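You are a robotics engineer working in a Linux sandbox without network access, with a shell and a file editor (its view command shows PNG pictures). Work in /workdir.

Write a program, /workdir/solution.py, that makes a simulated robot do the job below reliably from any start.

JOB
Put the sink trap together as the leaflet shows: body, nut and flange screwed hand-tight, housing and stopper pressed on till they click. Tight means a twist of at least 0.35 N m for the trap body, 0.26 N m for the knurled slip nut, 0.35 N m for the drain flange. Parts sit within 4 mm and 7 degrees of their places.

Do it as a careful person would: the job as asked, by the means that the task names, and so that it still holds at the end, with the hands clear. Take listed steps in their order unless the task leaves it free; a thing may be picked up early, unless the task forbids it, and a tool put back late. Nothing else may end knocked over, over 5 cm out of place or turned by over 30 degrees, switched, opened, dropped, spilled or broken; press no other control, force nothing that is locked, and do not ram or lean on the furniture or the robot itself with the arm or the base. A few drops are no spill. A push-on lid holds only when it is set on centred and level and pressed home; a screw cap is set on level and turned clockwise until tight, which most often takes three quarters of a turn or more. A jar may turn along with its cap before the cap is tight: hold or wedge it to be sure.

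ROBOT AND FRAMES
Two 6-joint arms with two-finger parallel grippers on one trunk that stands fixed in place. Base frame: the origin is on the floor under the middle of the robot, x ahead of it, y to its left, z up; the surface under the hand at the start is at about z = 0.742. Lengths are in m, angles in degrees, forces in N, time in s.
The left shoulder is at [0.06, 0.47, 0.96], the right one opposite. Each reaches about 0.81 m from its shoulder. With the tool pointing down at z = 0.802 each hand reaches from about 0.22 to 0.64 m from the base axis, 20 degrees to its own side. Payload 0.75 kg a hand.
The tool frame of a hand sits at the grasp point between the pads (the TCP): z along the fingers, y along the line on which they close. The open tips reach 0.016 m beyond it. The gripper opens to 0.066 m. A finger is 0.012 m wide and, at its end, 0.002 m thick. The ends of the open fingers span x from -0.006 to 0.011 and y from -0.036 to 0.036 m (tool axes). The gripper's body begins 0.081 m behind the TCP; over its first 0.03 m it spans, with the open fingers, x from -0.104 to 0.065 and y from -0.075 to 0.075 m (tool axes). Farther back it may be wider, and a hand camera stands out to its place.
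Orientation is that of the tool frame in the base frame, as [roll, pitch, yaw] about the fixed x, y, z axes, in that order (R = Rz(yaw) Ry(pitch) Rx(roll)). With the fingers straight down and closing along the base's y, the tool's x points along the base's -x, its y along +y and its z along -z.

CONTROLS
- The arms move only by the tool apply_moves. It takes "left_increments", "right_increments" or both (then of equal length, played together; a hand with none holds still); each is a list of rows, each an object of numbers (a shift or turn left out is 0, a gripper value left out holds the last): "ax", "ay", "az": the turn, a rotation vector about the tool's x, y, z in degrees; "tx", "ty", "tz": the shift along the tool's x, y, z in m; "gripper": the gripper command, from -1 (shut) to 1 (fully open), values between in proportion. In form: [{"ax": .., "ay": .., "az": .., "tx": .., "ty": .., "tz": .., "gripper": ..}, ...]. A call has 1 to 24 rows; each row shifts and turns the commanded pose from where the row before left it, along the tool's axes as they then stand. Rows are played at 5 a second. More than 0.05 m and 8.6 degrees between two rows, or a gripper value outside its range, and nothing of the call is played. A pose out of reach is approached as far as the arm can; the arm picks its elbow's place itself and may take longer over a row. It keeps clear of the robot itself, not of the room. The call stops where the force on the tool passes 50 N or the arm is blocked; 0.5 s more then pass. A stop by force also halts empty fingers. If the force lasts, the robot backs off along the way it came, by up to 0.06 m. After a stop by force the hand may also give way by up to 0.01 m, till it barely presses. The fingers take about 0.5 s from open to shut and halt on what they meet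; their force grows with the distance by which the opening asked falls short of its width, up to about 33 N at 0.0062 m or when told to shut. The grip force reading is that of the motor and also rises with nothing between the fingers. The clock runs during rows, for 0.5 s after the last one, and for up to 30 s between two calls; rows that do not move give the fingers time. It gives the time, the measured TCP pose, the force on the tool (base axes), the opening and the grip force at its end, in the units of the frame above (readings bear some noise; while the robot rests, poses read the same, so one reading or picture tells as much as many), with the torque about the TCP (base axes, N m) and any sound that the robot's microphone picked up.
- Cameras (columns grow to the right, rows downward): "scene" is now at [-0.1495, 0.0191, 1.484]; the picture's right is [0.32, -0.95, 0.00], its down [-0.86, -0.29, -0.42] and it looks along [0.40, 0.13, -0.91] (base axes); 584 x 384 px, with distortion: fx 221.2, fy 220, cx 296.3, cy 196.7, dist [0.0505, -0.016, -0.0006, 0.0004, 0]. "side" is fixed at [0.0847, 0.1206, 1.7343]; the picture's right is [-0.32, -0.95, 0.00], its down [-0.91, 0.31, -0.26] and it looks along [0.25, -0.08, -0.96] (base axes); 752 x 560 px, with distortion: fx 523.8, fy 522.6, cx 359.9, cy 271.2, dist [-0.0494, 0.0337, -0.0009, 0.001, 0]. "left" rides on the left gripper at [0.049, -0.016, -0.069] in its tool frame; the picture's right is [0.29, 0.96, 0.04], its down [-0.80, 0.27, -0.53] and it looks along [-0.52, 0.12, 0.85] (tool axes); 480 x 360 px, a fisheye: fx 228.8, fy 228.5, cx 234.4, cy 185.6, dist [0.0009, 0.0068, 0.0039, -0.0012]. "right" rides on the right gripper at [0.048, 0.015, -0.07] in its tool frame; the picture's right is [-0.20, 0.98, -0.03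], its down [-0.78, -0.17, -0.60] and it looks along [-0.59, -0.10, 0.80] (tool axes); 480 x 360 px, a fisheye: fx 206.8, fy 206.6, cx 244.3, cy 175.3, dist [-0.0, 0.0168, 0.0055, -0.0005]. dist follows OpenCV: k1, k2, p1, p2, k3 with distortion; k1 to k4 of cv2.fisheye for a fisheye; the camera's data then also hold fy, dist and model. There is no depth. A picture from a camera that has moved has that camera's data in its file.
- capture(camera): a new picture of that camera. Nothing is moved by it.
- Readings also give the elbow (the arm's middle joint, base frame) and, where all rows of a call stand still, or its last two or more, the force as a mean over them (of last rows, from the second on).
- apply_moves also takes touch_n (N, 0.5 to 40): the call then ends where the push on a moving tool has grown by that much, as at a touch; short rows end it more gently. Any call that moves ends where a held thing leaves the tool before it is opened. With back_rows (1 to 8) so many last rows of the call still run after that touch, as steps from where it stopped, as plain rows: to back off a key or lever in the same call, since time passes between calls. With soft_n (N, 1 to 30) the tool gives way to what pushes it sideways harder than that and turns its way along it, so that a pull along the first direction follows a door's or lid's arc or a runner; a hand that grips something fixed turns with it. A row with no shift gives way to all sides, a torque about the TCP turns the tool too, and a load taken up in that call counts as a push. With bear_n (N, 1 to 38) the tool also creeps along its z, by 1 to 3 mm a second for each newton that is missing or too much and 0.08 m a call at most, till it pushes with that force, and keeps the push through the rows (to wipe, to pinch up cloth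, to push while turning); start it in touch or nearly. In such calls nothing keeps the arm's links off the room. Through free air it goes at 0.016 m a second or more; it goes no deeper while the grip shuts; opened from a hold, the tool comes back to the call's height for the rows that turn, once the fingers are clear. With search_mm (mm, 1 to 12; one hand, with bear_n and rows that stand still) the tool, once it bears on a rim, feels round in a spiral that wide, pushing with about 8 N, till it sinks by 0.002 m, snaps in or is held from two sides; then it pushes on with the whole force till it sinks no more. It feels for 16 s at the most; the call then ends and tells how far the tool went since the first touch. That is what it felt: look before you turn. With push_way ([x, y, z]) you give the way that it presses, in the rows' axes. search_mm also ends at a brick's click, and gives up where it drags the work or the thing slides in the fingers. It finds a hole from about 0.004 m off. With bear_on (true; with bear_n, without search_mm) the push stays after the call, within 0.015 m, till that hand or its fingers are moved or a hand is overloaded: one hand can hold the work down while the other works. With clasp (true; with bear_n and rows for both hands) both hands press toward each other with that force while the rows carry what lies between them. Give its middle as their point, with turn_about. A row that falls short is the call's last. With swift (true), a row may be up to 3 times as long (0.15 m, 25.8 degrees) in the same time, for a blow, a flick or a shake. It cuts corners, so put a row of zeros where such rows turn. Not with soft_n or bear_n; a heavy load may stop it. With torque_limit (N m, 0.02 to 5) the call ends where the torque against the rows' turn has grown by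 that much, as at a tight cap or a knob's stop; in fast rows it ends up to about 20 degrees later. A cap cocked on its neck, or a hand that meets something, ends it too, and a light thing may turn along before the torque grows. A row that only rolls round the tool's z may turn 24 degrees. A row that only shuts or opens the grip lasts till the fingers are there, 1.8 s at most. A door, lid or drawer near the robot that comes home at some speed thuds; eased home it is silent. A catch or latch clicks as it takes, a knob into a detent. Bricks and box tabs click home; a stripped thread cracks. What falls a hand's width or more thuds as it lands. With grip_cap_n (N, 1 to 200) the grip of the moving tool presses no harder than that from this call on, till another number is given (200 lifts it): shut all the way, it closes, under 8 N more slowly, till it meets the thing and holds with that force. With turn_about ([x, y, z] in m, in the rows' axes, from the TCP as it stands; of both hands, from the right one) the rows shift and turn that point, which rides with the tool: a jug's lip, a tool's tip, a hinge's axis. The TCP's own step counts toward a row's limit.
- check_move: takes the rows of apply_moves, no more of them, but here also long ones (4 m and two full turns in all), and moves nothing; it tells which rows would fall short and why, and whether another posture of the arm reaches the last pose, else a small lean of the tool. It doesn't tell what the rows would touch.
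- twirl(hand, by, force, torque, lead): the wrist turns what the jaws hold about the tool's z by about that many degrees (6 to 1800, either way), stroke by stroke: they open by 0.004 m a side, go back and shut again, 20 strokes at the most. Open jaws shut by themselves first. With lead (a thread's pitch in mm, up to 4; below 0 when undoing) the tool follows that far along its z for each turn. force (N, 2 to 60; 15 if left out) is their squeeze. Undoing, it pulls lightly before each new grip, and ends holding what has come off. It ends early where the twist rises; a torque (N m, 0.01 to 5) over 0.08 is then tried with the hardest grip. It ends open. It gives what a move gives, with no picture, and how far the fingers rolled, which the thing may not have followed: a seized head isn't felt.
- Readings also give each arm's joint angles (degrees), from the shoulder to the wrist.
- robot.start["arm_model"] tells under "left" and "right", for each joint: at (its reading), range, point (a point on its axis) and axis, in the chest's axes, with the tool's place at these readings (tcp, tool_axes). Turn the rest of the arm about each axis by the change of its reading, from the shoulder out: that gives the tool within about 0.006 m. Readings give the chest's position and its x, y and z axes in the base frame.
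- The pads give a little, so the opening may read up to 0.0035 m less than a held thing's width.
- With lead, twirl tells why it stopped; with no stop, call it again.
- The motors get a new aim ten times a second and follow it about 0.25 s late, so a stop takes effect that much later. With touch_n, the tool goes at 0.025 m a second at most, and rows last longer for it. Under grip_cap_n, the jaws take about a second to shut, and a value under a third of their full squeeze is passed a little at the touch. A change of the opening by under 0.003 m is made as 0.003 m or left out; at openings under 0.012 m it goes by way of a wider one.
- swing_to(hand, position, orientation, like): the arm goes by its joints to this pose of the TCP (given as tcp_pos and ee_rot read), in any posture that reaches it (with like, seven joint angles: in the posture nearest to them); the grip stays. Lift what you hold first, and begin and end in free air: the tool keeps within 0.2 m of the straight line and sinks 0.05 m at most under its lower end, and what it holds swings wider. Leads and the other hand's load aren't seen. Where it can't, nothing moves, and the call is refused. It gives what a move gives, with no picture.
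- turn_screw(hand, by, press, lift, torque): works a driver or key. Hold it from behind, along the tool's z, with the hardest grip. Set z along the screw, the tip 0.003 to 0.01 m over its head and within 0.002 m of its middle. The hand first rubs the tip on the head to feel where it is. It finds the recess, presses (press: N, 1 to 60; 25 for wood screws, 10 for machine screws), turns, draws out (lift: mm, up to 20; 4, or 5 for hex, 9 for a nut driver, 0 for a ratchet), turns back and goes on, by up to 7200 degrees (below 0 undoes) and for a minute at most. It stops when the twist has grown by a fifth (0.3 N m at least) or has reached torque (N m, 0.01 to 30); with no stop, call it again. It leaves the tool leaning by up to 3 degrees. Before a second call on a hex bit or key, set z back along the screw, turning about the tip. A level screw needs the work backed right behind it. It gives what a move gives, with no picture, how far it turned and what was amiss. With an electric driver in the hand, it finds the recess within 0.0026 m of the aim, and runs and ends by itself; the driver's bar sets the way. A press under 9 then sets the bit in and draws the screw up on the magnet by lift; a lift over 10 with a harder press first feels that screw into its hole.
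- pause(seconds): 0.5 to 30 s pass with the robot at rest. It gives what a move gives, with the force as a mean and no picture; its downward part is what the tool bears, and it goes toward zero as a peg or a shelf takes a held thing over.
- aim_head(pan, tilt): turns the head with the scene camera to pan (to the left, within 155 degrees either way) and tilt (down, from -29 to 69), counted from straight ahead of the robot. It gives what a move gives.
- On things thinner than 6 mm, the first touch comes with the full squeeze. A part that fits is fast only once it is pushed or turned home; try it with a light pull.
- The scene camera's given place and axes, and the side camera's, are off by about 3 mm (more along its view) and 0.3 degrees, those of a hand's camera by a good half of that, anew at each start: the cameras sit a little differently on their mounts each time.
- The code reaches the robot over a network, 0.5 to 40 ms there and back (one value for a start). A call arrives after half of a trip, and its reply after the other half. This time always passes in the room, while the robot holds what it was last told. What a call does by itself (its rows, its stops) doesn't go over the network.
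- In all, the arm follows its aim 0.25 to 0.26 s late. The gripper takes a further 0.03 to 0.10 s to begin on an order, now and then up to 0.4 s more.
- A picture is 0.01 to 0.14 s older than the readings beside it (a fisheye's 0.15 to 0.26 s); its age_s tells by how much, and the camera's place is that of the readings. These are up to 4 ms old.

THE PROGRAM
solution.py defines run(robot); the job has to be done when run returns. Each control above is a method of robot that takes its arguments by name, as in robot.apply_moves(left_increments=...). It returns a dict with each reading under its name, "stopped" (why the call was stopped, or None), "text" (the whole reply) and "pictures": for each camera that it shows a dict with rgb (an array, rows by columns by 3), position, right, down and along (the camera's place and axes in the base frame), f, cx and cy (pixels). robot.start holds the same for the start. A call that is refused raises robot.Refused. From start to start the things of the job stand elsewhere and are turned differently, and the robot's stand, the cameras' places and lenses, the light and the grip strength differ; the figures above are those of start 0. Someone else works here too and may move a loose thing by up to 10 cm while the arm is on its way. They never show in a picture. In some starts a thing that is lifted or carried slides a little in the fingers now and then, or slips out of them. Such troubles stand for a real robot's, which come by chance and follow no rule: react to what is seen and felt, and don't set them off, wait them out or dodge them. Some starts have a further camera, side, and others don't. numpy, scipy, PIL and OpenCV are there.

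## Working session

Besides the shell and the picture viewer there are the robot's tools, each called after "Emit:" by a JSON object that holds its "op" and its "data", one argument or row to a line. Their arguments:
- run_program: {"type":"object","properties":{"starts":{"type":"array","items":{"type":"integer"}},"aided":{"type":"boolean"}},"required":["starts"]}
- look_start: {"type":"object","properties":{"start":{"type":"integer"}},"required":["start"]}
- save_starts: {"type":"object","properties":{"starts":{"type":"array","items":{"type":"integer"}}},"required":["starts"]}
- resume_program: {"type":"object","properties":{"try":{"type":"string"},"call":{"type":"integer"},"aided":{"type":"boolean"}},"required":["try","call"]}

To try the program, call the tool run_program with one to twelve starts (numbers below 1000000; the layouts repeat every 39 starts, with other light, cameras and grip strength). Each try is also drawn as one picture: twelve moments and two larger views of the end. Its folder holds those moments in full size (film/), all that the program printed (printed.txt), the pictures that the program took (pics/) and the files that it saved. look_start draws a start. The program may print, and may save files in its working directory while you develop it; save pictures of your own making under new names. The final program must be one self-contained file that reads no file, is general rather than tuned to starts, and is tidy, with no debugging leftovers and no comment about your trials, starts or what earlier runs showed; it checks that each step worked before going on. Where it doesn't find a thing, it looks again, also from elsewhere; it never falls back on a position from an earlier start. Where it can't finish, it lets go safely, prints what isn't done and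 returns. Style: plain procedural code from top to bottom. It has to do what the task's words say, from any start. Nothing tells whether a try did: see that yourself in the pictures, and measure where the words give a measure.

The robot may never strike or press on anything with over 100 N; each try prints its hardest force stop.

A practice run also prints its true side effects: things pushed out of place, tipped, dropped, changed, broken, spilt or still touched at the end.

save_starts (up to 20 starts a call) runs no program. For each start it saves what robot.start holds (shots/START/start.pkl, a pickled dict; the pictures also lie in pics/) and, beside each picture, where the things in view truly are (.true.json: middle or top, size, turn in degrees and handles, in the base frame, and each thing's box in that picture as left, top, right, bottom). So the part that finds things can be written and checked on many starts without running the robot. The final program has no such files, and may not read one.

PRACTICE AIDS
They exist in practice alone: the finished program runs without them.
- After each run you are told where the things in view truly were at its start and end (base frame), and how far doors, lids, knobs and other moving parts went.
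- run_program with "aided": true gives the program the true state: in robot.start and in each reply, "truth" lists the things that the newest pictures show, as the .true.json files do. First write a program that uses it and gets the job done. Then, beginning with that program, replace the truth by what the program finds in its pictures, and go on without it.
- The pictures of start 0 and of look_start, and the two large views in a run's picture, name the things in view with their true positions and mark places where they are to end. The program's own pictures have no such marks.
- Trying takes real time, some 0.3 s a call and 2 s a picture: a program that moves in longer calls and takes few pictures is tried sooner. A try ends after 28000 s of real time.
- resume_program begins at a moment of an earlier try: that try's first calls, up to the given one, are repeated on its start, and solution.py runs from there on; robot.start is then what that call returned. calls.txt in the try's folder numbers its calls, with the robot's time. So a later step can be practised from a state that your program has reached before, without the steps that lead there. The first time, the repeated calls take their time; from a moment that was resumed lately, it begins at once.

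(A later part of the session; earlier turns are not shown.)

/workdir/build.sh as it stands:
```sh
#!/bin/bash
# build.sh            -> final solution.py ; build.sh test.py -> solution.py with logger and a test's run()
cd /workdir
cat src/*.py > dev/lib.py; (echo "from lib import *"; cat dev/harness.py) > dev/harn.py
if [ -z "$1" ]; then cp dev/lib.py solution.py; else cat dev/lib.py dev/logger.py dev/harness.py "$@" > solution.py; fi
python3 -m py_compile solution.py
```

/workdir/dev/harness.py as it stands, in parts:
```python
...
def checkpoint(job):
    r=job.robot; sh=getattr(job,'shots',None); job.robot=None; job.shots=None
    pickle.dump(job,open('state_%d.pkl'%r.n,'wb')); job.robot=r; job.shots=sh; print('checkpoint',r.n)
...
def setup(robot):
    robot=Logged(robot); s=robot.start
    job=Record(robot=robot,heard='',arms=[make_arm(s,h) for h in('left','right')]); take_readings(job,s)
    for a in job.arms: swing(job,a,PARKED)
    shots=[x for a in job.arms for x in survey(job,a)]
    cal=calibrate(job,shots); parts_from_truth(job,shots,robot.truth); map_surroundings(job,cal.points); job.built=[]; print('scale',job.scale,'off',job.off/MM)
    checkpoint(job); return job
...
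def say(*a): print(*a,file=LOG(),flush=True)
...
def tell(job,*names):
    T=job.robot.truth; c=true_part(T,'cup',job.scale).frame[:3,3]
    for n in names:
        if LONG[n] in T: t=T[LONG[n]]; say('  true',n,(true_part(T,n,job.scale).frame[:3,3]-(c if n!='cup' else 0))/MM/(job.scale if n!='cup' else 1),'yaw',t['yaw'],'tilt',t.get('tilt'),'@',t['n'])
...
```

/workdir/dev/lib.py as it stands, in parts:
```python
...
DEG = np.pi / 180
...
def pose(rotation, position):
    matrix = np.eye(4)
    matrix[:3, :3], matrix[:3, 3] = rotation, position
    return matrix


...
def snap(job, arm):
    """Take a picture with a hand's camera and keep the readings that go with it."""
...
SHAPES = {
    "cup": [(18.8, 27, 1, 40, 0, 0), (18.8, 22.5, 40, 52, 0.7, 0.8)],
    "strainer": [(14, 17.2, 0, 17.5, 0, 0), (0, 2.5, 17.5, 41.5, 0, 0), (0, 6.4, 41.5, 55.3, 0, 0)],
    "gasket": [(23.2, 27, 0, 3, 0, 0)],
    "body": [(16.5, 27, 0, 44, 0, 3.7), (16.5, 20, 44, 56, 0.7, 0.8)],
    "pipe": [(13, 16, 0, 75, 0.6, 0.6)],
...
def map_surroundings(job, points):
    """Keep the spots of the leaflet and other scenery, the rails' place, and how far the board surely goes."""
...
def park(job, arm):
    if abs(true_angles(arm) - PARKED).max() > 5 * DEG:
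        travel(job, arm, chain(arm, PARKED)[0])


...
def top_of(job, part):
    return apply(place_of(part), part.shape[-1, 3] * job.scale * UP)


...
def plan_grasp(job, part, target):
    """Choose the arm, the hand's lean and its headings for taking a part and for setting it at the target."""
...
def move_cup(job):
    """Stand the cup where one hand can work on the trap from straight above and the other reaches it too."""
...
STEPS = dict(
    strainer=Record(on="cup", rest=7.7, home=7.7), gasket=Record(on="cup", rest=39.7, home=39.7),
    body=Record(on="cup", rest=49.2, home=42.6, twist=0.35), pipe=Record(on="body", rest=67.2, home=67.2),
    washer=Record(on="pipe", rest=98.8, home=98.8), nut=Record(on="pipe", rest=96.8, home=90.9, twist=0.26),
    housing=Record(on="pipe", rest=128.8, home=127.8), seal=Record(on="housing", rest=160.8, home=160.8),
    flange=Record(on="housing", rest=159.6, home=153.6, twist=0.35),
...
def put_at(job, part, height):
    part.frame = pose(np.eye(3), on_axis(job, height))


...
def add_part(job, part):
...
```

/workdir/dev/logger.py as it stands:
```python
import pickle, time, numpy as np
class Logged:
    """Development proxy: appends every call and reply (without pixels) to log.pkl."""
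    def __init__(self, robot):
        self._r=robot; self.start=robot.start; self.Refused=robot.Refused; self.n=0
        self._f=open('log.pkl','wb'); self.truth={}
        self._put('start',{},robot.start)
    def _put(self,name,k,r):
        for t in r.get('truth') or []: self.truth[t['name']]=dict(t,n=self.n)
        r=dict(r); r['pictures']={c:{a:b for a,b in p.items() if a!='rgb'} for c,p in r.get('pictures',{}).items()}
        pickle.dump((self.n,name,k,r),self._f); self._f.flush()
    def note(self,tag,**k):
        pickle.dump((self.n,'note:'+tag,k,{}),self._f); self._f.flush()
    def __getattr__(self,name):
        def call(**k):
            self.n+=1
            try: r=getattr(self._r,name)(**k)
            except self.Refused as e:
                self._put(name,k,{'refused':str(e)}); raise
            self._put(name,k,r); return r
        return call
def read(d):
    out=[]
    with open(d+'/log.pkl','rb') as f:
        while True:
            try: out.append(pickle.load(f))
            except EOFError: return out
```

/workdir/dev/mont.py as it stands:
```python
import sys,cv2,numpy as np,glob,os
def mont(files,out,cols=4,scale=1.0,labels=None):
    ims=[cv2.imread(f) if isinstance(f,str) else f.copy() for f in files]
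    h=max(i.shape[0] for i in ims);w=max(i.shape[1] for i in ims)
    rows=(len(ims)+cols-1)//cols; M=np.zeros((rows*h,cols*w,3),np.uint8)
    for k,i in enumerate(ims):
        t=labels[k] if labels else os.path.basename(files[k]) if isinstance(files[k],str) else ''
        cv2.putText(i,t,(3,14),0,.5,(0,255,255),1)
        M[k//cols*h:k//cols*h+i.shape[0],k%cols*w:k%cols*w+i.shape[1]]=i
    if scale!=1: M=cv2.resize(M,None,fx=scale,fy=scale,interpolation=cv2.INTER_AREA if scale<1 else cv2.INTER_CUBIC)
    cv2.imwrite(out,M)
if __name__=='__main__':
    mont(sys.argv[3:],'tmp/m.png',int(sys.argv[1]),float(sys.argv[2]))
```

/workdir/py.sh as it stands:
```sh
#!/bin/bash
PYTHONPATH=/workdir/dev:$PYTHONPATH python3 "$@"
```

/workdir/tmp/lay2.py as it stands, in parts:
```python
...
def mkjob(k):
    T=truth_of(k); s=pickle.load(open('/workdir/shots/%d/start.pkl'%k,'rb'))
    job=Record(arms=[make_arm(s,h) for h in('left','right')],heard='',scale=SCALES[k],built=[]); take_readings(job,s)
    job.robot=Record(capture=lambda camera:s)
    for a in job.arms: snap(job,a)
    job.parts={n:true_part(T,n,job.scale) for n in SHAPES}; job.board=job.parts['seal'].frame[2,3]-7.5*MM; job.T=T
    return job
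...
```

View /workdir/start0/pics/000_scene.png

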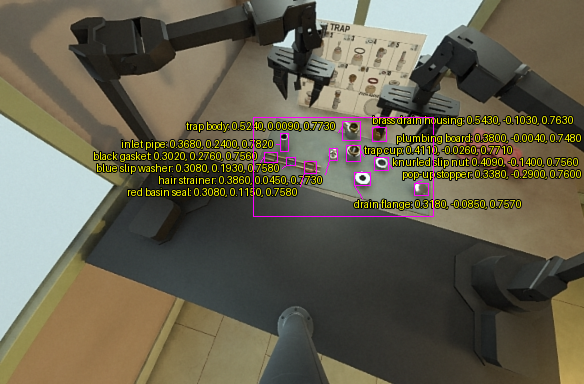

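```bash
cd /workdir && cat > tmp/t1.py <<'EOF'
def run(robot):
    job = setup(robot)
    for name in SHAPES:
        t0 = job.reply['t']
        try:
            add_part(job, job.parts[name])
        except RuntimeError as e:
            print('FAILED', name, e, 'at call', job.robot.n); say('FAILED', name, e)
            snap(job, job.arms[0]); snap(job, job.arms[1]); tell(job, *SHAPES)
            return
        print(name, 'done in %.0f s' % (job.reply['t'] - t0)); tell(job, *job.built)
        checkpoint(job)
    for a in job.arms: park(job, a)
EOF
./build.sh tmp/t1.py
cat > tmp/lay3.py <<'EOF'
from off import *
sys.path.insert(0,'tmp'); from lay2 import mkjob
import lib
for k in range(26):
    job=mkjob(k); t0=time.time()
    pts=np.array([[.62+.2*z,y,job.board+z] for y in np.arange(-.1,.1,.01) for z in np.arange(.03,.25,.01)])+[.3,0,0]
    map_surroundings(job,pts)
    out=[]
    def take(job,part,g): out.append('%s:%s%d(%.1f)'%(part.name[:3],g.arm.name[0],round(g.lean/DEG),g.cost))
    def set_down(job,arm,place,yaw): job.parts['cup'].frame=pose(np.eye(3),place)
    lib.take=take; lib.set_down=set_down
    try:
        move_cup(job)
        for n in list(SHAPES)[1:]:
            p=job.parts[n]
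            try: take(job,p,plan_grasp(job,p,pose(np.eye(3),top_of(job,job.parts[STEPS[n].on]))))
            except RuntimeError as e: out.append('%s:FAIL'%n)
            put_at(job,p,STEPS[n].home); job.built.append(n)
    except RuntimeError as e: print(e)
    print(k,job.worker.name[0],job.parts['cup'].frame[:2,3],*out,'%.0fs'%(time.time()-t0))
EOF
./py.sh tmp/lay3.py
```

```text
0 l [ 0.40  0.13] cup:l20(1.5) str:l0(0.5) gas:l0(0.8) bod:l30(1.8) pip:l0(0.4) was:l0(0.6) nut:r40(2.9) hou:r40(3.3) sea:l10(0.8) fla:l20(0.8) sto:r50(3.0) 5s
1 r [ 0.38 -0.06] cup:r10(0.7) str:l20(1.3) gas:l20(1.2) bod:r10(0.6) pip:l20(1.6) was:l30(1.4) nut:r10(1.0) hou:r10(0.7) sea:l30(1.5) fla:l40(2.6) sto:r10(0.5) 4s
2 l [ 0.37  0.04] cup:r10(1.2) str:r20(0.9) gas:l0(0.6) bod:l20(0.9) pip:l10(0.5) was:l0(0.6) nut:l30(1.8) hou:r20(1.1) sea:l20(1.2) fla:r20(1.4) sto:r30(1.3) 5s
3 l [ 0.40  0.07] cup:l10(0.9) str:l20(1.1) gas:l0(0.6) bod:r30(1.5) pip:l10(0.5) was:l0(0.6) nut:r40(3.1) hou:l20(1.1) sea:l10(1.1) fla:l10(0.6) sto:r30(1.8) 5s
4 r [ 0.41 -0.11] cup:l30(2.8) str:l40(2.7) gas:l30(2.2) bod:l40(2.7) pip:l40(2.4) was:l40(2.3) nut:r10(0.6) hou:r20(2.7) sea:l40(2.3) fla:r20(1.2) sto:r0(0.6) 5s
5 r [ 0.32 -0.10] cup:r0(0.7) str:r0(0.5) gas:l20(1.3) bod:r0(0.4) pip:l30(1.4) was:l30(1.6) nut:r0(0.8) hou:r0(0.4) sea:r20(1.6) fla:r0(0.8) sto:r0(0.3) 5s
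6 r [ 0.44 -0.11] cup:r30(2.6) str:r30(1.9) gas:l40(3.9) bod:r30(1.9) pip:r10(0.7) was:l40(2.9) nut:l40(3.3) hou:r10(0.7) sea:r30(2.7) fla:r20(1.4) sto:r10(0.7) 5s
7 r [ 0.32 -0.03] cup:l10(1.0) str:l10(0.6) gas:l0(0.8) bod:r20(1.5) pip:l10(0.7) was:l10(0.9) nut:r0(0.6) hou:r0(0.6) sea:l10(0.8) fla:r20(1.2) sto:r10(0.6) 6s
8 l [ 0.35  0.03] cup:l0(0.6) str:r20(1.3) gas:l0(0.6) bod:r20(0.9) pip:l10(0.5) was:l0(0.6) nut:r20(1.1) hou:r20(1.0) sea:l10(0.7) fla:r20(1.2) sto:r20(1.1) 6s
9 l [ 0.34  0.03] cup:r20(1.1) str:l0(0.5) gas:l0(0.6) bod:l20(1.8) pip:l10(0.7) was:l0(0.5) nut:l10(1.2) hou:r20(0.9) sea:l10(0.6) fla:r20(1.0) sto:r20(1.1) 6s
10 l [ 0.36  0.05] cup:l0(0.7) str:l0(0.5) gas:l0(0.6) bod:l20(1.3) pip:l10(0.6) was:l0(0.6) nut:l20(1.5) hou:l20(0.8) sea:l0(0.5) fla:r30(1.6) sto:r30(1.4) 5s
11 r [ 0.37 -0.06] cup:l20(1.4) str:r20(1.3) gas:l20(1.2) bod:r0(0.5) pip:l20(1.5) was:l20(1.5) nut:r10(0.7) hou:r0(0.6) sea:l30(1.5) fla:r10(1.0) sto:r0(0.6) 5s
12 r [ 0.42 -0.14] cup:r10(2.1) str:l40(3.8) gas:l40(3.4) bod:r20(1.6) pip:l50(4.1) was:l50(4.6) nut:r30(1.9) hou:r20(1.4) sea:r30(2.0) fla:r30(4.3) sto:r10(0.5) 5s
13 r [ 0.35 -0.07] cup:r20(1.6) str:l20(1.1) gas:l20(1.2) bod:r30(2.6) pip:l20(1.5) was:l30(1.4) nut:r30(2.4) hou:r0(0.5) sea:l30(1.5) fla:r30(1.9) sto:r20(1.5) 6s
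14 r [ 0.44 -0.09] cup:l30(2.6) str:l40(2.2) gas:l30(2.2) bod:l40(2.4) pip:l40(2.7) was:l40(2.4) nut:l40(2.8) hou:r40(3.0) sea:l40(2.4) fla:r20(1.6) sto:r20(1.5) 4s
15 l [ 0.31  0.02] cup:l10(0.9) str:l10(0.7) gas:l0(0.5) bod:r30(1.6) pip:l10(0.6) was:l0(0.5) nut:r10(0.8) hou:r10(0.9) sea:l10(0.7) fla:r20(0.9) sto:r20(0.9) 8s
16 l [ 0.39  0.10] cup:l10(2.4) str:l0(0.5) gas:l0(0.6) bod:l0(0.5) pip:l10(0.6) was:l0(0.6) nut:l10(0.6) hou:r40(2.5) sea:l0(0.8) fla:l30(2.6) sto:l30(2.7) 6s
17 l [ 0.34  0.10] cup:l0(0.5) str:l0(0.4) gas:l0(0.6) bod:l30(1.7) pip:l0(0.3) was:l0(0.5) nut:l0(0.8) hou:l30(1.8) sea:l0(0.4) fla:l0(1.4) sto:r30(2.0) 6s
18 r [ 0.39 -0.09] cup:r10(1.5) str:l30(1.7) gas:l30(2.1) bod:r30(1.8) pip:r10(0.7) was:l30(1.7) nut:r20(3.1) hou:r10(0.8) sea:r30(1.6) fla:r20(1.3) sto:r0(0.6) 6s
19 r [ 0.41 -0.09] cup:l30(4.7) str:l30(2.0) gas:l30(2.0) bod:r0(0.6) pip:r20(0.9) was:l40(2.3) nut:r0(0.7) hou:r10(0.6) sea:l40(2.3) fla:r20(2.1) sto:r10(0.6) 5s
20 l [ 0.35  0.05] cup:l20(1.5) str:l10(0.6) gas:l0(0.6) bod:r30(1.6) pip:l10(0.5) was:l0(0.5) nut:r20(1.2) hou:r20(1.3) sea:l0(0.8) fla:r20(1.3) sto:l20(1.4) 5s
21 l [ 0.40  0.08] cup:l0(0.6) str:l20(1.0) gas:l0(0.6) bod:l10(0.7) pip:l10(0.5) was:l0(0.5) nut:l10(0.9) hou:r30(2.0) sea:l10(0.9) fla:l50(5.3) sto:r40(2.0) 5s
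22 r [ 0.42 -0.10] cup:r10(1.1) str:l40(2.7) gas:l30(2.1) bod:r10(0.8) pip:l40(2.6) was:l40(2.5) nut:r40(4.0) hou:r10(0.5) sea:r30(2.2) fla:r10(1.7) sto:r20(2.2) 5s
23 l [ 0.44  0.10] cup:l30(2.4) str:l10(0.7) gas:l0(0.6) bod:r40(2.7) pip:l10(0.7) was:l0(0.6) nut:l10(0.6) hou:l20(1.1) sea:l10(1.4) fla:r40(3.3) sto:r40(3.1) 5s
24 l [ 0.35  0.06] cup:l0(0.6) str:l0(0.5) gas:l0(0.5) bod:l30(1.8) pip:l0(0.6) was:l0(0.5) nut:l10(1.1) hou:r30(1.8) sea:l0(0.5) fla:r30(1.5) sto:r30(1.6) 5s
25 r [ 0.41 -0.08] cup:r10(1.3) str:l30(2.2) gas:l30(1.8) bod:r10(0.5) pip:l30(1.8) was:l30(1.8) nut:r10(1.2) hou:r10(0.5) sea:l30(2.0) fla:r10(0.8) sto:r20(0.8) 5s
```

Emit:
{"op": "run_program", "data": {
  "starts": [2,5,10],
  "aided": true
}}

```text
start 2: the program ran to its end; ended at 272 s after 249 calls; force stops 0; side effects: none; picture: runs/032_start2/film.png
truly, at the start (base frame, m): trap cup middle [0.419, -0.024, 0.779], turned -100.0 degrees; hair strainer middle [0.484, -0.032, 0.781], turned 93.0 degrees; black gasket middle [0.4, 0.291, 0.76], turned -69.0 degrees; inlet pipe middle [0.552, 0.211, 0.791], turned -22.0 degrees; blue slip washer middle [0.393, 0.201, 0.762], turned 109.0 degrees; red basin seal middle [0.385, 0.122, 0.762], turned -94.0 degrees; trap body middle [0.345, -0.085, 0.781], turned -104.0 degrees; knurled slip nut middle [0.561, 0.022, 0.761], turned 38.0 degrees; brass drain housing middle [0.553, -0.133, 0.772], turned 160.0 degrees; drain flange middle [0.487, -0.179, 0.762], turned -21.0 degrees; pop-up stopper middle [0.271, -0.243, 0.76], turned -157.0 degrees; plumbing board middle [0.442, -0.003, 0.752], turned -94.0 degrees; sink trap leaflet middle [0.754, -0.028, 0.878], turned -91.0 degrees
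truly, at the end (base frame, m): trap cup middle [0.42, -0.101, 0.779], turned -132.0 degrees; hair strainer middle [0.421, -0.101, 0.789], turned 91.0 degrees; black gasket middle [0.421, -0.1, 0.803], turned 139.0 degrees; inlet pipe middle [0.552, 0.211, 0.791], turned -22.0 degrees; blue slip washer middle [0.393, 0.201, 0.762], turned 109.0 degrees; red basin seal middle [0.385, 0.122, 0.762], turned -94.0 degrees; trap body middle [0.345, -0.085, 0.781], turned -104.0 degrees; knurled slip nut middle [0.561, 0.022, 0.761], turned 38.0 degrees; brass drain housing middle [0.553, -0.133, 0.772], turned 160.0 degrees; drain flange middle [0.487, -0.179, 0.762], turned -21.0 degrees; pop-up stopper middle [0.271, -0.243, 0.76], turned -157.0 degrees; plumbing board middle [0.442, -0.003, 0.752], turned -94.0 degrees; sink trap leaflet middle [0.754, -0.028, 0.878], turned -91.0 degrees
scale 1.0550648662768427 off [ 3.21 -1.36  0.76]
checkpoint 88
cup done in 57 s
checkpoint 131
strainer done in 46 s
checkpoint 181
FAILED gasket the gasket isn't felt in its seat at call 247

start 5: the program ran to its end; ended at 609 s after 587 calls; force stops 1, the hardest at 52 N; side effects: trap body is still touched; picture: runs/032_start5/film.png
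truly, at the start (base frame, m): trap cup middle [0.473, -0.094, 0.761], turned -72.0 degrees; hair strainer middle [0.36, -0.013, 0.763], turned -67.0 degrees; black gasket middle [0.399, 0.25, 0.745], turned -99.0 degrees; inlet pipe middle [0.563, 0.1, 0.772], turned 41.0 degrees; blue slip washer middle [0.389, 0.167, 0.746], turned -112.0 degrees; red basin seal middle [0.386, 0.094, 0.747], turned 92.0 degrees; trap body middle [0.46, -0.261, 0.763], turned 32.0 degrees; knurled slip nut middle [0.265, -0.219, 0.743], turned -146.0 degrees; brass drain housing middle [0.54, -0.257, 0.755], turned 100.0 degrees; drain flange middle [0.334, -0.208, 0.746], turned -24.0 degrees; pop-up stopper middle [0.483, -0.393, 0.743], turned 84.0 degrees; plumbing board middle [0.435, -0.032, 0.737], turned -96.0 degrees; sink trap leaflet middle [0.747, -0.153, 0.863], turned -105.0 degrees; coral towel middle [0.564, -0.584, 0.752], its own corners [[0.536, -0.468, 0.736], [0.486, -0.571, 0.737], [0.453, -0.687, 0.738], [0.565, -0.49, 0.773]], 29% lying open
truly, at the end (base frame, m): trap cup middle [0.333, -0.107, 0.761], turned -90.0 degrees; hair strainer middle [0.334, -0.107, 0.771], turned -143.0 degrees; black gasket middle [0.334, -0.107, 0.776], turned 23.0 degrees; inlet pipe middle [0.563, 0.1, 0.772], turned 41.0 degrees; blue slip washer middle [0.389, 0.168, 0.746], turned -112.0 degrees; red basin seal middle [0.386, 0.094, 0.747], turned 92.0 degrees; trap body middle [0.332, -0.098, 0.804], turned 3.0 degrees; knurled slip nut middle [0.264, -0.219, 0.743], turned -146.0 degrees; brass drain housing middle [0.54, -0.257, 0.755], turned 100.0 degrees; drain flange middle [0.334, -0.208, 0.746], turned -24.0 degrees; pop-up stopper middle [0.483, -0.393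, 0.743], turned 84.0 degrees; plumbing board middle [0.435, -0.032, 0.737], turned -96.0 degrees; sink trap leaflet middle [0.747, -0.153, 0.863], turned -105.0 degrees
scale 0.9629186421187093 off [ 2.80 -2.22 -0.38]
checkpoint 88
cup done in 59 s
checkpoint 135
strainer done in 44 s
checkpoint 183
gasket done in 191 s
checkpoint 370
FAILED body the right arm was stopped: stopped in row 1 (right hand): the force on the tool passed its limit at 52 N (the readings are from after the stop); the commanded pose is now the measured one at call 585

start 10: the program ran to its end; ended at 272 s after 256 calls; force stops 0; side effects: none; picture: runs/032_start10/film.png
truly, at the start (base frame, m): trap cup middle [0.48, 0.218, 0.771], turned -33.0 degrees; hair strainer middle [0.563, 0.342, 0.773], turned 159.0 degrees; black gasket middle [0.397, 0.423, 0.753], turned 89.0 degrees; inlet pipe middle [0.366, 0.148, 0.783], turned 126.0 degrees; blue slip washer middle [0.39, 0.335, 0.755], turned 71.0 degrees; red basin seal middle [0.407, 0.248, 0.756], turned 93.0 degrees; trap body middle [0.531, 0.045, 0.773], turned -31.0 degrees; knurled slip nut middle [0.323, -0.039, 0.753], turned -92.0 degrees; brass drain housing middle [0.593, 0.162, 0.764], turned -59.0 degrees; drain flange middle [0.609, -0.092, 0.755], turned -86.0 degrees; pop-up stopper middle [0.35, -0.127, 0.758], turned -105.0 degrees; plumbing board middle [0.467, 0.14, 0.745], turned -89.0 degrees
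truly, at the end (base frame, m): trap cup middle [0.356, 0.055, 0.771], turned -95.0 degrees; hair strainer middle [0.356, 0.056, 0.782], turned 98.0 degrees; black gasket middle [0.356, 0.055, 0.793], turned 46.0 degrees; inlet pipe middle [0.366, 0.148, 0.783], turned 126.0 degrees; blue slip washer middle [0.39, 0.335, 0.755], turned 71.0 degrees; red basin seal middle [0.407, 0.248, 0.756], turned 93.0 degrees; trap body middle [0.531, 0.045, 0.773], turned -31.0 degrees; knurled slip nut middle [0.323, -0.039, 0.753], turned -92.0 degrees; brass drain housing middle [0.593, 0.162, 0.764], turned -59.0 degrees; drain flange middle [0.609, -0.092, 0.755], turned -86.0 degrees; pop-up stopper middle [0.35, -0.127, 0.758], turned -105.0 degrees; plumbing board middle [0.467, 0.14, 0.745], turned -89.0 degrees; coral towel middle [0.661, -0.393, 0.76], its own corners [[0.619, -0.28, 0.744], [0.582, -0.388, 0.745], [0.563, -0.508, 0.746], [0.651, -0.299, 0.781]], 29% lying open; sink trap leaflet middle [0.792, 0.171, 0.871], turned -94.0 degrees
scale 1.043532264578946 off [-6.73 -0.50 -0.80]
checkpoint 88
cup done in 52 s
checkpoint 124
strainer done in 63 s
checkpoint 183
FAILED gasket the gasket isn't felt in its seat at call 254
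```

```bash
cd /workdir && grep -v ' down ' runs/032_start2/trace.txt | cut -c1-220; echo; grep -A22 'rests' runs/032_start2/trace.txt | tail -30 | cut -c1-200;  grep -B12 'rests' runs/032_start2/trace.txt | tail -13 | cut -c1-200
```

```text
88 ===== take cup right 10.0 30.0 0.0 1.12 | z 298.9 gap 66.0 F [ 0.30 -0.60 -2.30] Mz 0.01 
92 fit cup x1  score 0.48 moved [ 0.42  0.57  0.04] tilt [-0.01 -0.00] z -0.2 | err [ 0.41  0.57  0.52] ttilt 0 yaw -100.0
115 shut w 57.0 | z 21.5 gap 55.6 F [-1.42 -1.67  0.90] Mz -0.02 
117 fit cup x1 held score 0.48 moved [ 0.59 -0.53  0.11] tilt [ 0.21  0.53] z 17.4 | err [ 1.54  0.92  1.13] ttilt 1 yaw -100.0
117 fit cup x1 held score 0.48 moved [ 0.60 -0.46  0.12] tilt [ 0.20  0.46] z 17.4 | err [ 1.55  0.95  1.13] ttilt 1 yaw -100.0
  true cup [ 421.00 -100.00  751.57] yaw -131.0 tilt 0 @ 131
131 ===== take strainer right 20.0 45.0 45.0 0.96 | z 71.1 gap 65.7 F [ 0.50  0.30 -2.90] Mz 0.06 
134 fit strainer x1  score 0.54 moved [ 1.10  1.11  0.02] tilt [ 0.01  0.00] z -0.5 | err [ 1.12  1.24  0.02] ttilt 0 yaw 93.0
150 shut w 13.5 | z 44.6 gap 12.3 F [-0.01  0.81  5.40] Mz 0.00 
152 fit strainer x1 held score 0.49 moved [-0.20 -0.19  0.18] tilt [-0.25 -0.42] z 24.1 | err [ 0.52  0.11 -0.04] ttilt 1 yaw 92.0
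152 fit strainer x1 held score 0.51 moved [-0.07 -0.01  0.22] tilt [-0.68 -1.01] z 24.2 | err [ 0.43 -0.02 -0.01] ttilt 1 yaw 92.0
156 fit strainer x1 held score 0.50 moved [-0.12 -0.09  0.31] tilt [ 2.72  3.09] z 70.6 | err [ 0.21  0.57  0.32] ttilt 9 yaw 93.0
156 fit strainer x1 held score 0.51 moved [-0.25 -0.20  0.60] tilt [ 2.64  3.18] z 70.9 | err [-0.01  0.46  0.56] ttilt 9 yaw 93.0
156 fit cup x1  score 0.47 moved [-0.88 -0.22 -0.07] tilt [-0.00 -0.00] z -0.1 | err [-0.02  0.76  0.69] ttilt 0 yaw -131.0
156 fit cup x1  score 0.47 moved [ 0.01  0.01 -0.06] tilt [-0.00 -0.00] z -0.1 | err [-0.01  0.76  0.62] ttilt 0 yaw -131.0
165 fit strainer x1 held score 0.54 moved [-0.06 -0.08  0.21] tilt [-0.21 -0.03] z 55.4 | err [ 0.06  0.75  0.95] ttilt 1 yaw 93.0
165 fit strainer x1 held score 0.54 moved [-0.19 -0.09  0.40] tilt [-0.07 -0.39] z 55.6 | err [-0.01  0.57  1.13] ttilt 1 yaw 93.0
179 rests 0.75 | z 52.7 gap 12.3 F [ 1.00 -0.40  8.10] Mz -0.03 
  true cup [ 421.00 -100.00  751.57] yaw -131.0 tilt 0 @ 181
  true strainer [ 1.90  0.95  7.83] yaw 92.0 tilt 0 @ 181
181 ===== take gasket left 30.0 105.0 315.0 2.39 | z 302.0 gap 66.0 F [ 1.00 -0.80 -1.50] Mz -0.02 
186 fit gasket x1  score 0.64 moved [-0.02  1.35  0.16] tilt [-0.00 -0.00] z 5.8 | err [ 1.93  1.06 -0.02] ttilt 0 yaw -69.0
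197 shut w 4.0 | z 8.6 gap 2.9 F [-3.01  2.40  2.68] Mz 0.08 
199 fit gasket x1 held score 0.62 moved [ 1.38  0.33  0.61] tilt [-2.49 -0.92] z 28.9 | err [ 1.89  0.96 -0.63] ttilt 2 yaw -70.0
199 fit gasket x1 held score 0.64 moved [ 1.26 -0.43  1.23] tilt [-2.07 -0.61] z 29.5 | err [ 1.79  0.20 -0.01] ttilt 2 yaw -70.0
204 fit gasket x1 held score 0.66 moved [ 0.10  0.40  0.51] tilt [ 0.66  4.22] z 71.0 | err [ 0.27 -0.07 -0.46] ttilt 18 yaw 129.0
204 fit gasket x1 held score 0.66 moved [ 0.06  0.63  0.70] tilt [ 0.51  4.08] z 71.2 | err [ 0.21  0.19 -0.33] ttilt 18 yaw 129.0
204 fit cup x1  score 0.59 moved [ 0.28 -0.35 -0.32] tilt [ 0.00 -0.00] z -0.4 | err [ 0.27  0.42  0.31] ttilt 0 yaw -131.0
204 fit cup x1  score 0.60 moved [ 0.03 -0.05 -0.21] tilt [ 0.00 -0.00] z -0.6 | err [ 0.30  0.37  0.09] ttilt 0 yaw -131.0
211 fit gasket x1 held score 0.55 moved [ 0.04  0.00  0.00] tilt [-5.21 -5.82] z 56.6 | err [ 0.86  0.39 -1.37] ttilt 9 yaw 140.0
211 fit gasket x1 held score 0.53 moved [ 0.12 -0.15 -1.20] tilt [-6.41 -3.21] z 55.5 | err [ 0.92  0.30 -2.57] ttilt 9 yaw 140.0
219 rests -0.5 | z 52.8 gap 2.7 F [-0.70  1.30  4.00] Mz 0.03 
228 fit cup x1  score 0.42 moved [-0.71 -0.73  0.04] tilt [-0.00 -0.00] z -0.6 | err [ 0.59  0.64  0.14] ttilt 0 yaw -132.0
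228 fit cup x1  score 0.43 moved [-0.13  0.01  0.06] tilt [-0.00 -0.00] z -0.5 | err [ 0.46  0.65  0.19] ttilt 0 yaw -132.0
246 reached 38.7 | z 49.3 gap 49.9 F [ 0.50 -1.30  8.60] Mz 0.02 
246 ring felt 7.18 | z 49.3 gap 49.9 F [ 0.50 -1.30  8.60] Mz 0.02 
FAILED gasket the gasket isn't felt in its seat
  true cup [ 420.00 -101.00  751.57] yaw -132.0 tilt 0 @ 249
  true strainer [ 0.95  0.00  7.83] yaw 91.0 tilt 0 @ 249
  true gasket [  0.95   0.95  47.25] yaw 139.0 tilt 7 @ 249
  true body [-80.98  17.63  -0.10] yaw -104.0 tilt 0 @ 249
  true pipe [125.11 295.72  -0.13] yaw -22.0 tilt 0 @ 249
  true washer [-25.59 286.24   6.89] yaw 109.0 tilt 0 @ 249
  true nut [133.64 116.58  -0.06] yaw 38.0 tilt 0 @ 249
  true housing [126.06 -30.33  -0.13] yaw 160.0 tilt 0 @ 249
  true seal [-33.17 211.36   6.39] yaw -94.0 tilt 0 @ 249
  true flange [ 63.50 -73.93  -0.61] yaw -21.0 tilt 0 @ 249
  true stopper [-141.22 -134.59   -4.01] yaw -157.0 tilt 0 @ 249

204 fit gasket x1 held score 0.66 moved [ 0.06  0.63  0.70] tilt [ 0.51  4.08] z 71.2 | err [ 0.21  0.19 -0.33] ttilt 18 yaw 129.0
204 fit cup x1  score 0.59 moved [ 0.28 -0.35 -0.32] tilt [ 0.00 -0.00] z -0.4 | err [ 0.27  0.42  0.31] ttilt 0 yaw -131.0
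204 fit cup x1  score 0.60 moved [ 0.03 -0.05 -0.21] tilt [ 0.00 -0.00] z -0.6 | err [ 0.30  0.37  0.09] ttilt 0 yaw -131.0
207   down want 2.0 miss [ 1.17 -0.35  7.13] push 0.2 | z 69.6 gap 2.7 F [ 2.40 -3.40  1.00] Mz 0.03 
208   down want 2.0 miss [ 1.30 -0.95  6.78] push 1.8 | z 69.2 gap 2.7 F [ 0.90 -0.10  1.20] Mz 0.06 
209   down want 2.0 miss [ 0.46  0.08  2.62] push 0.0 | z 65.3 gap 2.7 F [ 1.20 -1.30  1.30] Mz 0.04 
--
219 rests -0.5 | z 52.8 gap 2.7 F [-0.70  1.30  4.00] Mz 0.03 
228 fit cup x1  score 0.42 moved [-0.71 -0.73  0.04] tilt [-0.00 -0.00] z -0.6 | err [ 0.59  0.64  0.14] ttilt 0 yaw -132.0
228 fit cup x1  score 0.43 moved [-0.13  0.01  0.06] tilt [-0.00 -0.00] z -0.5 | err [ 0.46  0.65  0.19] ttilt 0 yaw -132.0
232   down want 2.0 miss [  1.43   1.78  11.65] push 0.4 | z 75.8 gap 50.1 F [ 1.70  1.60  1.00] Mz 0.02 
233   down want 2.0 miss [  1.44   1.37  10.17] push 0.5 | z 74.4 gap 50.1 F [ 1.60  2.10  0.40] Mz 0.00 
234   down want 2.0 miss [ 0.93  0.46  7.77] push 0.0 | z 72.1 gap 50.1 F [ 1.20  0.50  1.00] Mz -0.01 
235   down want 2.0 miss [ 0.15  0.36  6.17] push 0.2 | z 70.6 gap 50.1 F [ 0.20  0.80  1.50] Mz 0.01 
236   down want 2.5 miss [ 0.61  0.68  5.40] push 1.9 | z 69.9 gap 50.1 F [ 0.30  1.00  1.40] Mz 0.00 
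237   down want 2.0 miss [-0.54 -0.35  2.70] push 0.6 | z 67.3 gap 50.1 F [ 0.20  0.40  1.70] Mz 0.01 
238   down want 2.0 miss [-0.17 -0.04  2.22] push 2.1 | z 66.9 gap 50.1 F [ 0.10 -0.10  0.90] Mz 0.02 
239   down want 2.0 miss [-0.17 -0.14  0.61] push 1.3 | z 65.3 gap 50.1 F [-0.90  0.30  1.30] Mz 0.01 
240   down want 2.0 miss [  0.15   0.24  26.79] push 0.1 | z 63.6 gap 50.1 F [ 0.50  0.60  0.80] Mz -0.03 
241   down want 2.0 miss [  0.16   0.53  24.80] push 0.0 | z 61.7 gap 50.1 F [ 0.70  1.00  0.80] Mz 0.02 
242   down want 2.0 miss [-0.13  0.03 22.60] push 0.0 | z 59.6 gap 50.1 F [ 0.40  0.10  1.10] Mz 0.01 
243   down want 2.4 miss [-0.23 -0.07 20.11] push 0.0 | z 57.2 gap 50.1 F [ 0.10  0.90  1.10] Mz 0.01 
244   down want 3.4 miss [ 0.48 -0.31 16.32] push 0.0 | z 53.6 gap 50.1 F [ 1.00 -0.70  2.20] Mz -0.03 
245   down want 4.9 miss [  0.84   0.47  13.55] push 1.1 | z 51.0 gap 49.9 F [-0.60 -0.50  4.60] Mz 0.04 
246   down want 5.4 miss [  0.84   1.20  11.79] push 4.8 | z 49.3 gap 49.9 F [ 0.50 -1.30  8.60] Mz 0.02 
246 reached 38.7 | z 49.3 gap 49.9 F [ 0.50 -1.30  8.60] Mz 0.02 
246 ring felt 7.18 | z 49.3 gap 49.9 F [ 0.50 -1.30  8.60] Mz 0.02 
FAILED gasket the gasket isn't felt in its seat
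  true cup [ 420.00 -101.00  751.57] yaw -132.0 tilt 0 @ 249
  true strainer [ 0.95  0.00  7.83] yaw 91.0 tilt 0 @ 249
209   down want 2.0 miss [ 0.46  0.08  2.62] push 0.0 | z 65.3 gap 2.7 F [ 1.20 -1.30  1.30] Mz 0.04 
210   down want 2.0 miss [ 0.02  0.53  0.18] push 0.0 | z 63.0 gap 2.7 F [-1.20  4.00  1.20] Mz 0.00 
211 fit gasket x1 held score 0.55 moved [ 0.04  0.00  0.00] tilt [-5.21 -5.82] z 56.6 | err [ 0.86  0.39 -1.37] ttilt 9 yaw 140.0
211 fit gasket x1 held score 0.53 moved [ 0.12 -0.15 -1.20] tilt [-6.41 -3.21] z 55.5 | err [ 0.92  0.30 -2.57] ttilt 9 yaw 140.0
212   down want 2.0 miss [ 0.33 -0.71 13.19] push 2.9 | z 63.8 gap 2.7 F [ 0.40 -1.20  1.40] Mz 0.04 
213   down want 2.0 miss [ 0.28 -0.66 10.87] push 1.3 | z 61.6 gap 2.7 F [ 1.30 -1.10  1.30] Mz 0.04 
214   down want 2.0 miss [ 0.26 -0.77  8.68] push 0.5 | z 59.5 gap 2.7 F [ 1.50 -2.20  1.60] Mz 0.03 
215   down want 2.0 miss [ 0.17 -0.51  6.87] push 0.4 | z 57.8 gap 2.7 F [ 1.20 -2.20  2.10] Mz 0.04 
216   down want 2.2 miss [-0.16 -0.13  4.77] push 0.2 | z 55.8 gap 2.7 F [ 1.60 -1.70  1.00] Mz 0.06 
217   down want 2.0 miss [ 0.05  0.27  1.85] push 0.0 | z 53.0 gap 2.7 F [ 0.70 -1.40  1.30] Mz 0.05 
218   down want 1.8 miss [ 0.28  0.26  1.62] push 1.6 | z 52.9 gap 2.7 F [ 0.00  0.20  1.70] Mz 0.05 
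219   down want 1.6 miss [ 0.68  0.19  1.50] push 3.1 | z 52.8 gap 2.7 F [-0.70  1.30  4.00] Mz 0.03 
219 rests -0.5 | z 52.8 gap 2.7 F [-0.70  1.30  4.00] Mz 0.03 
```

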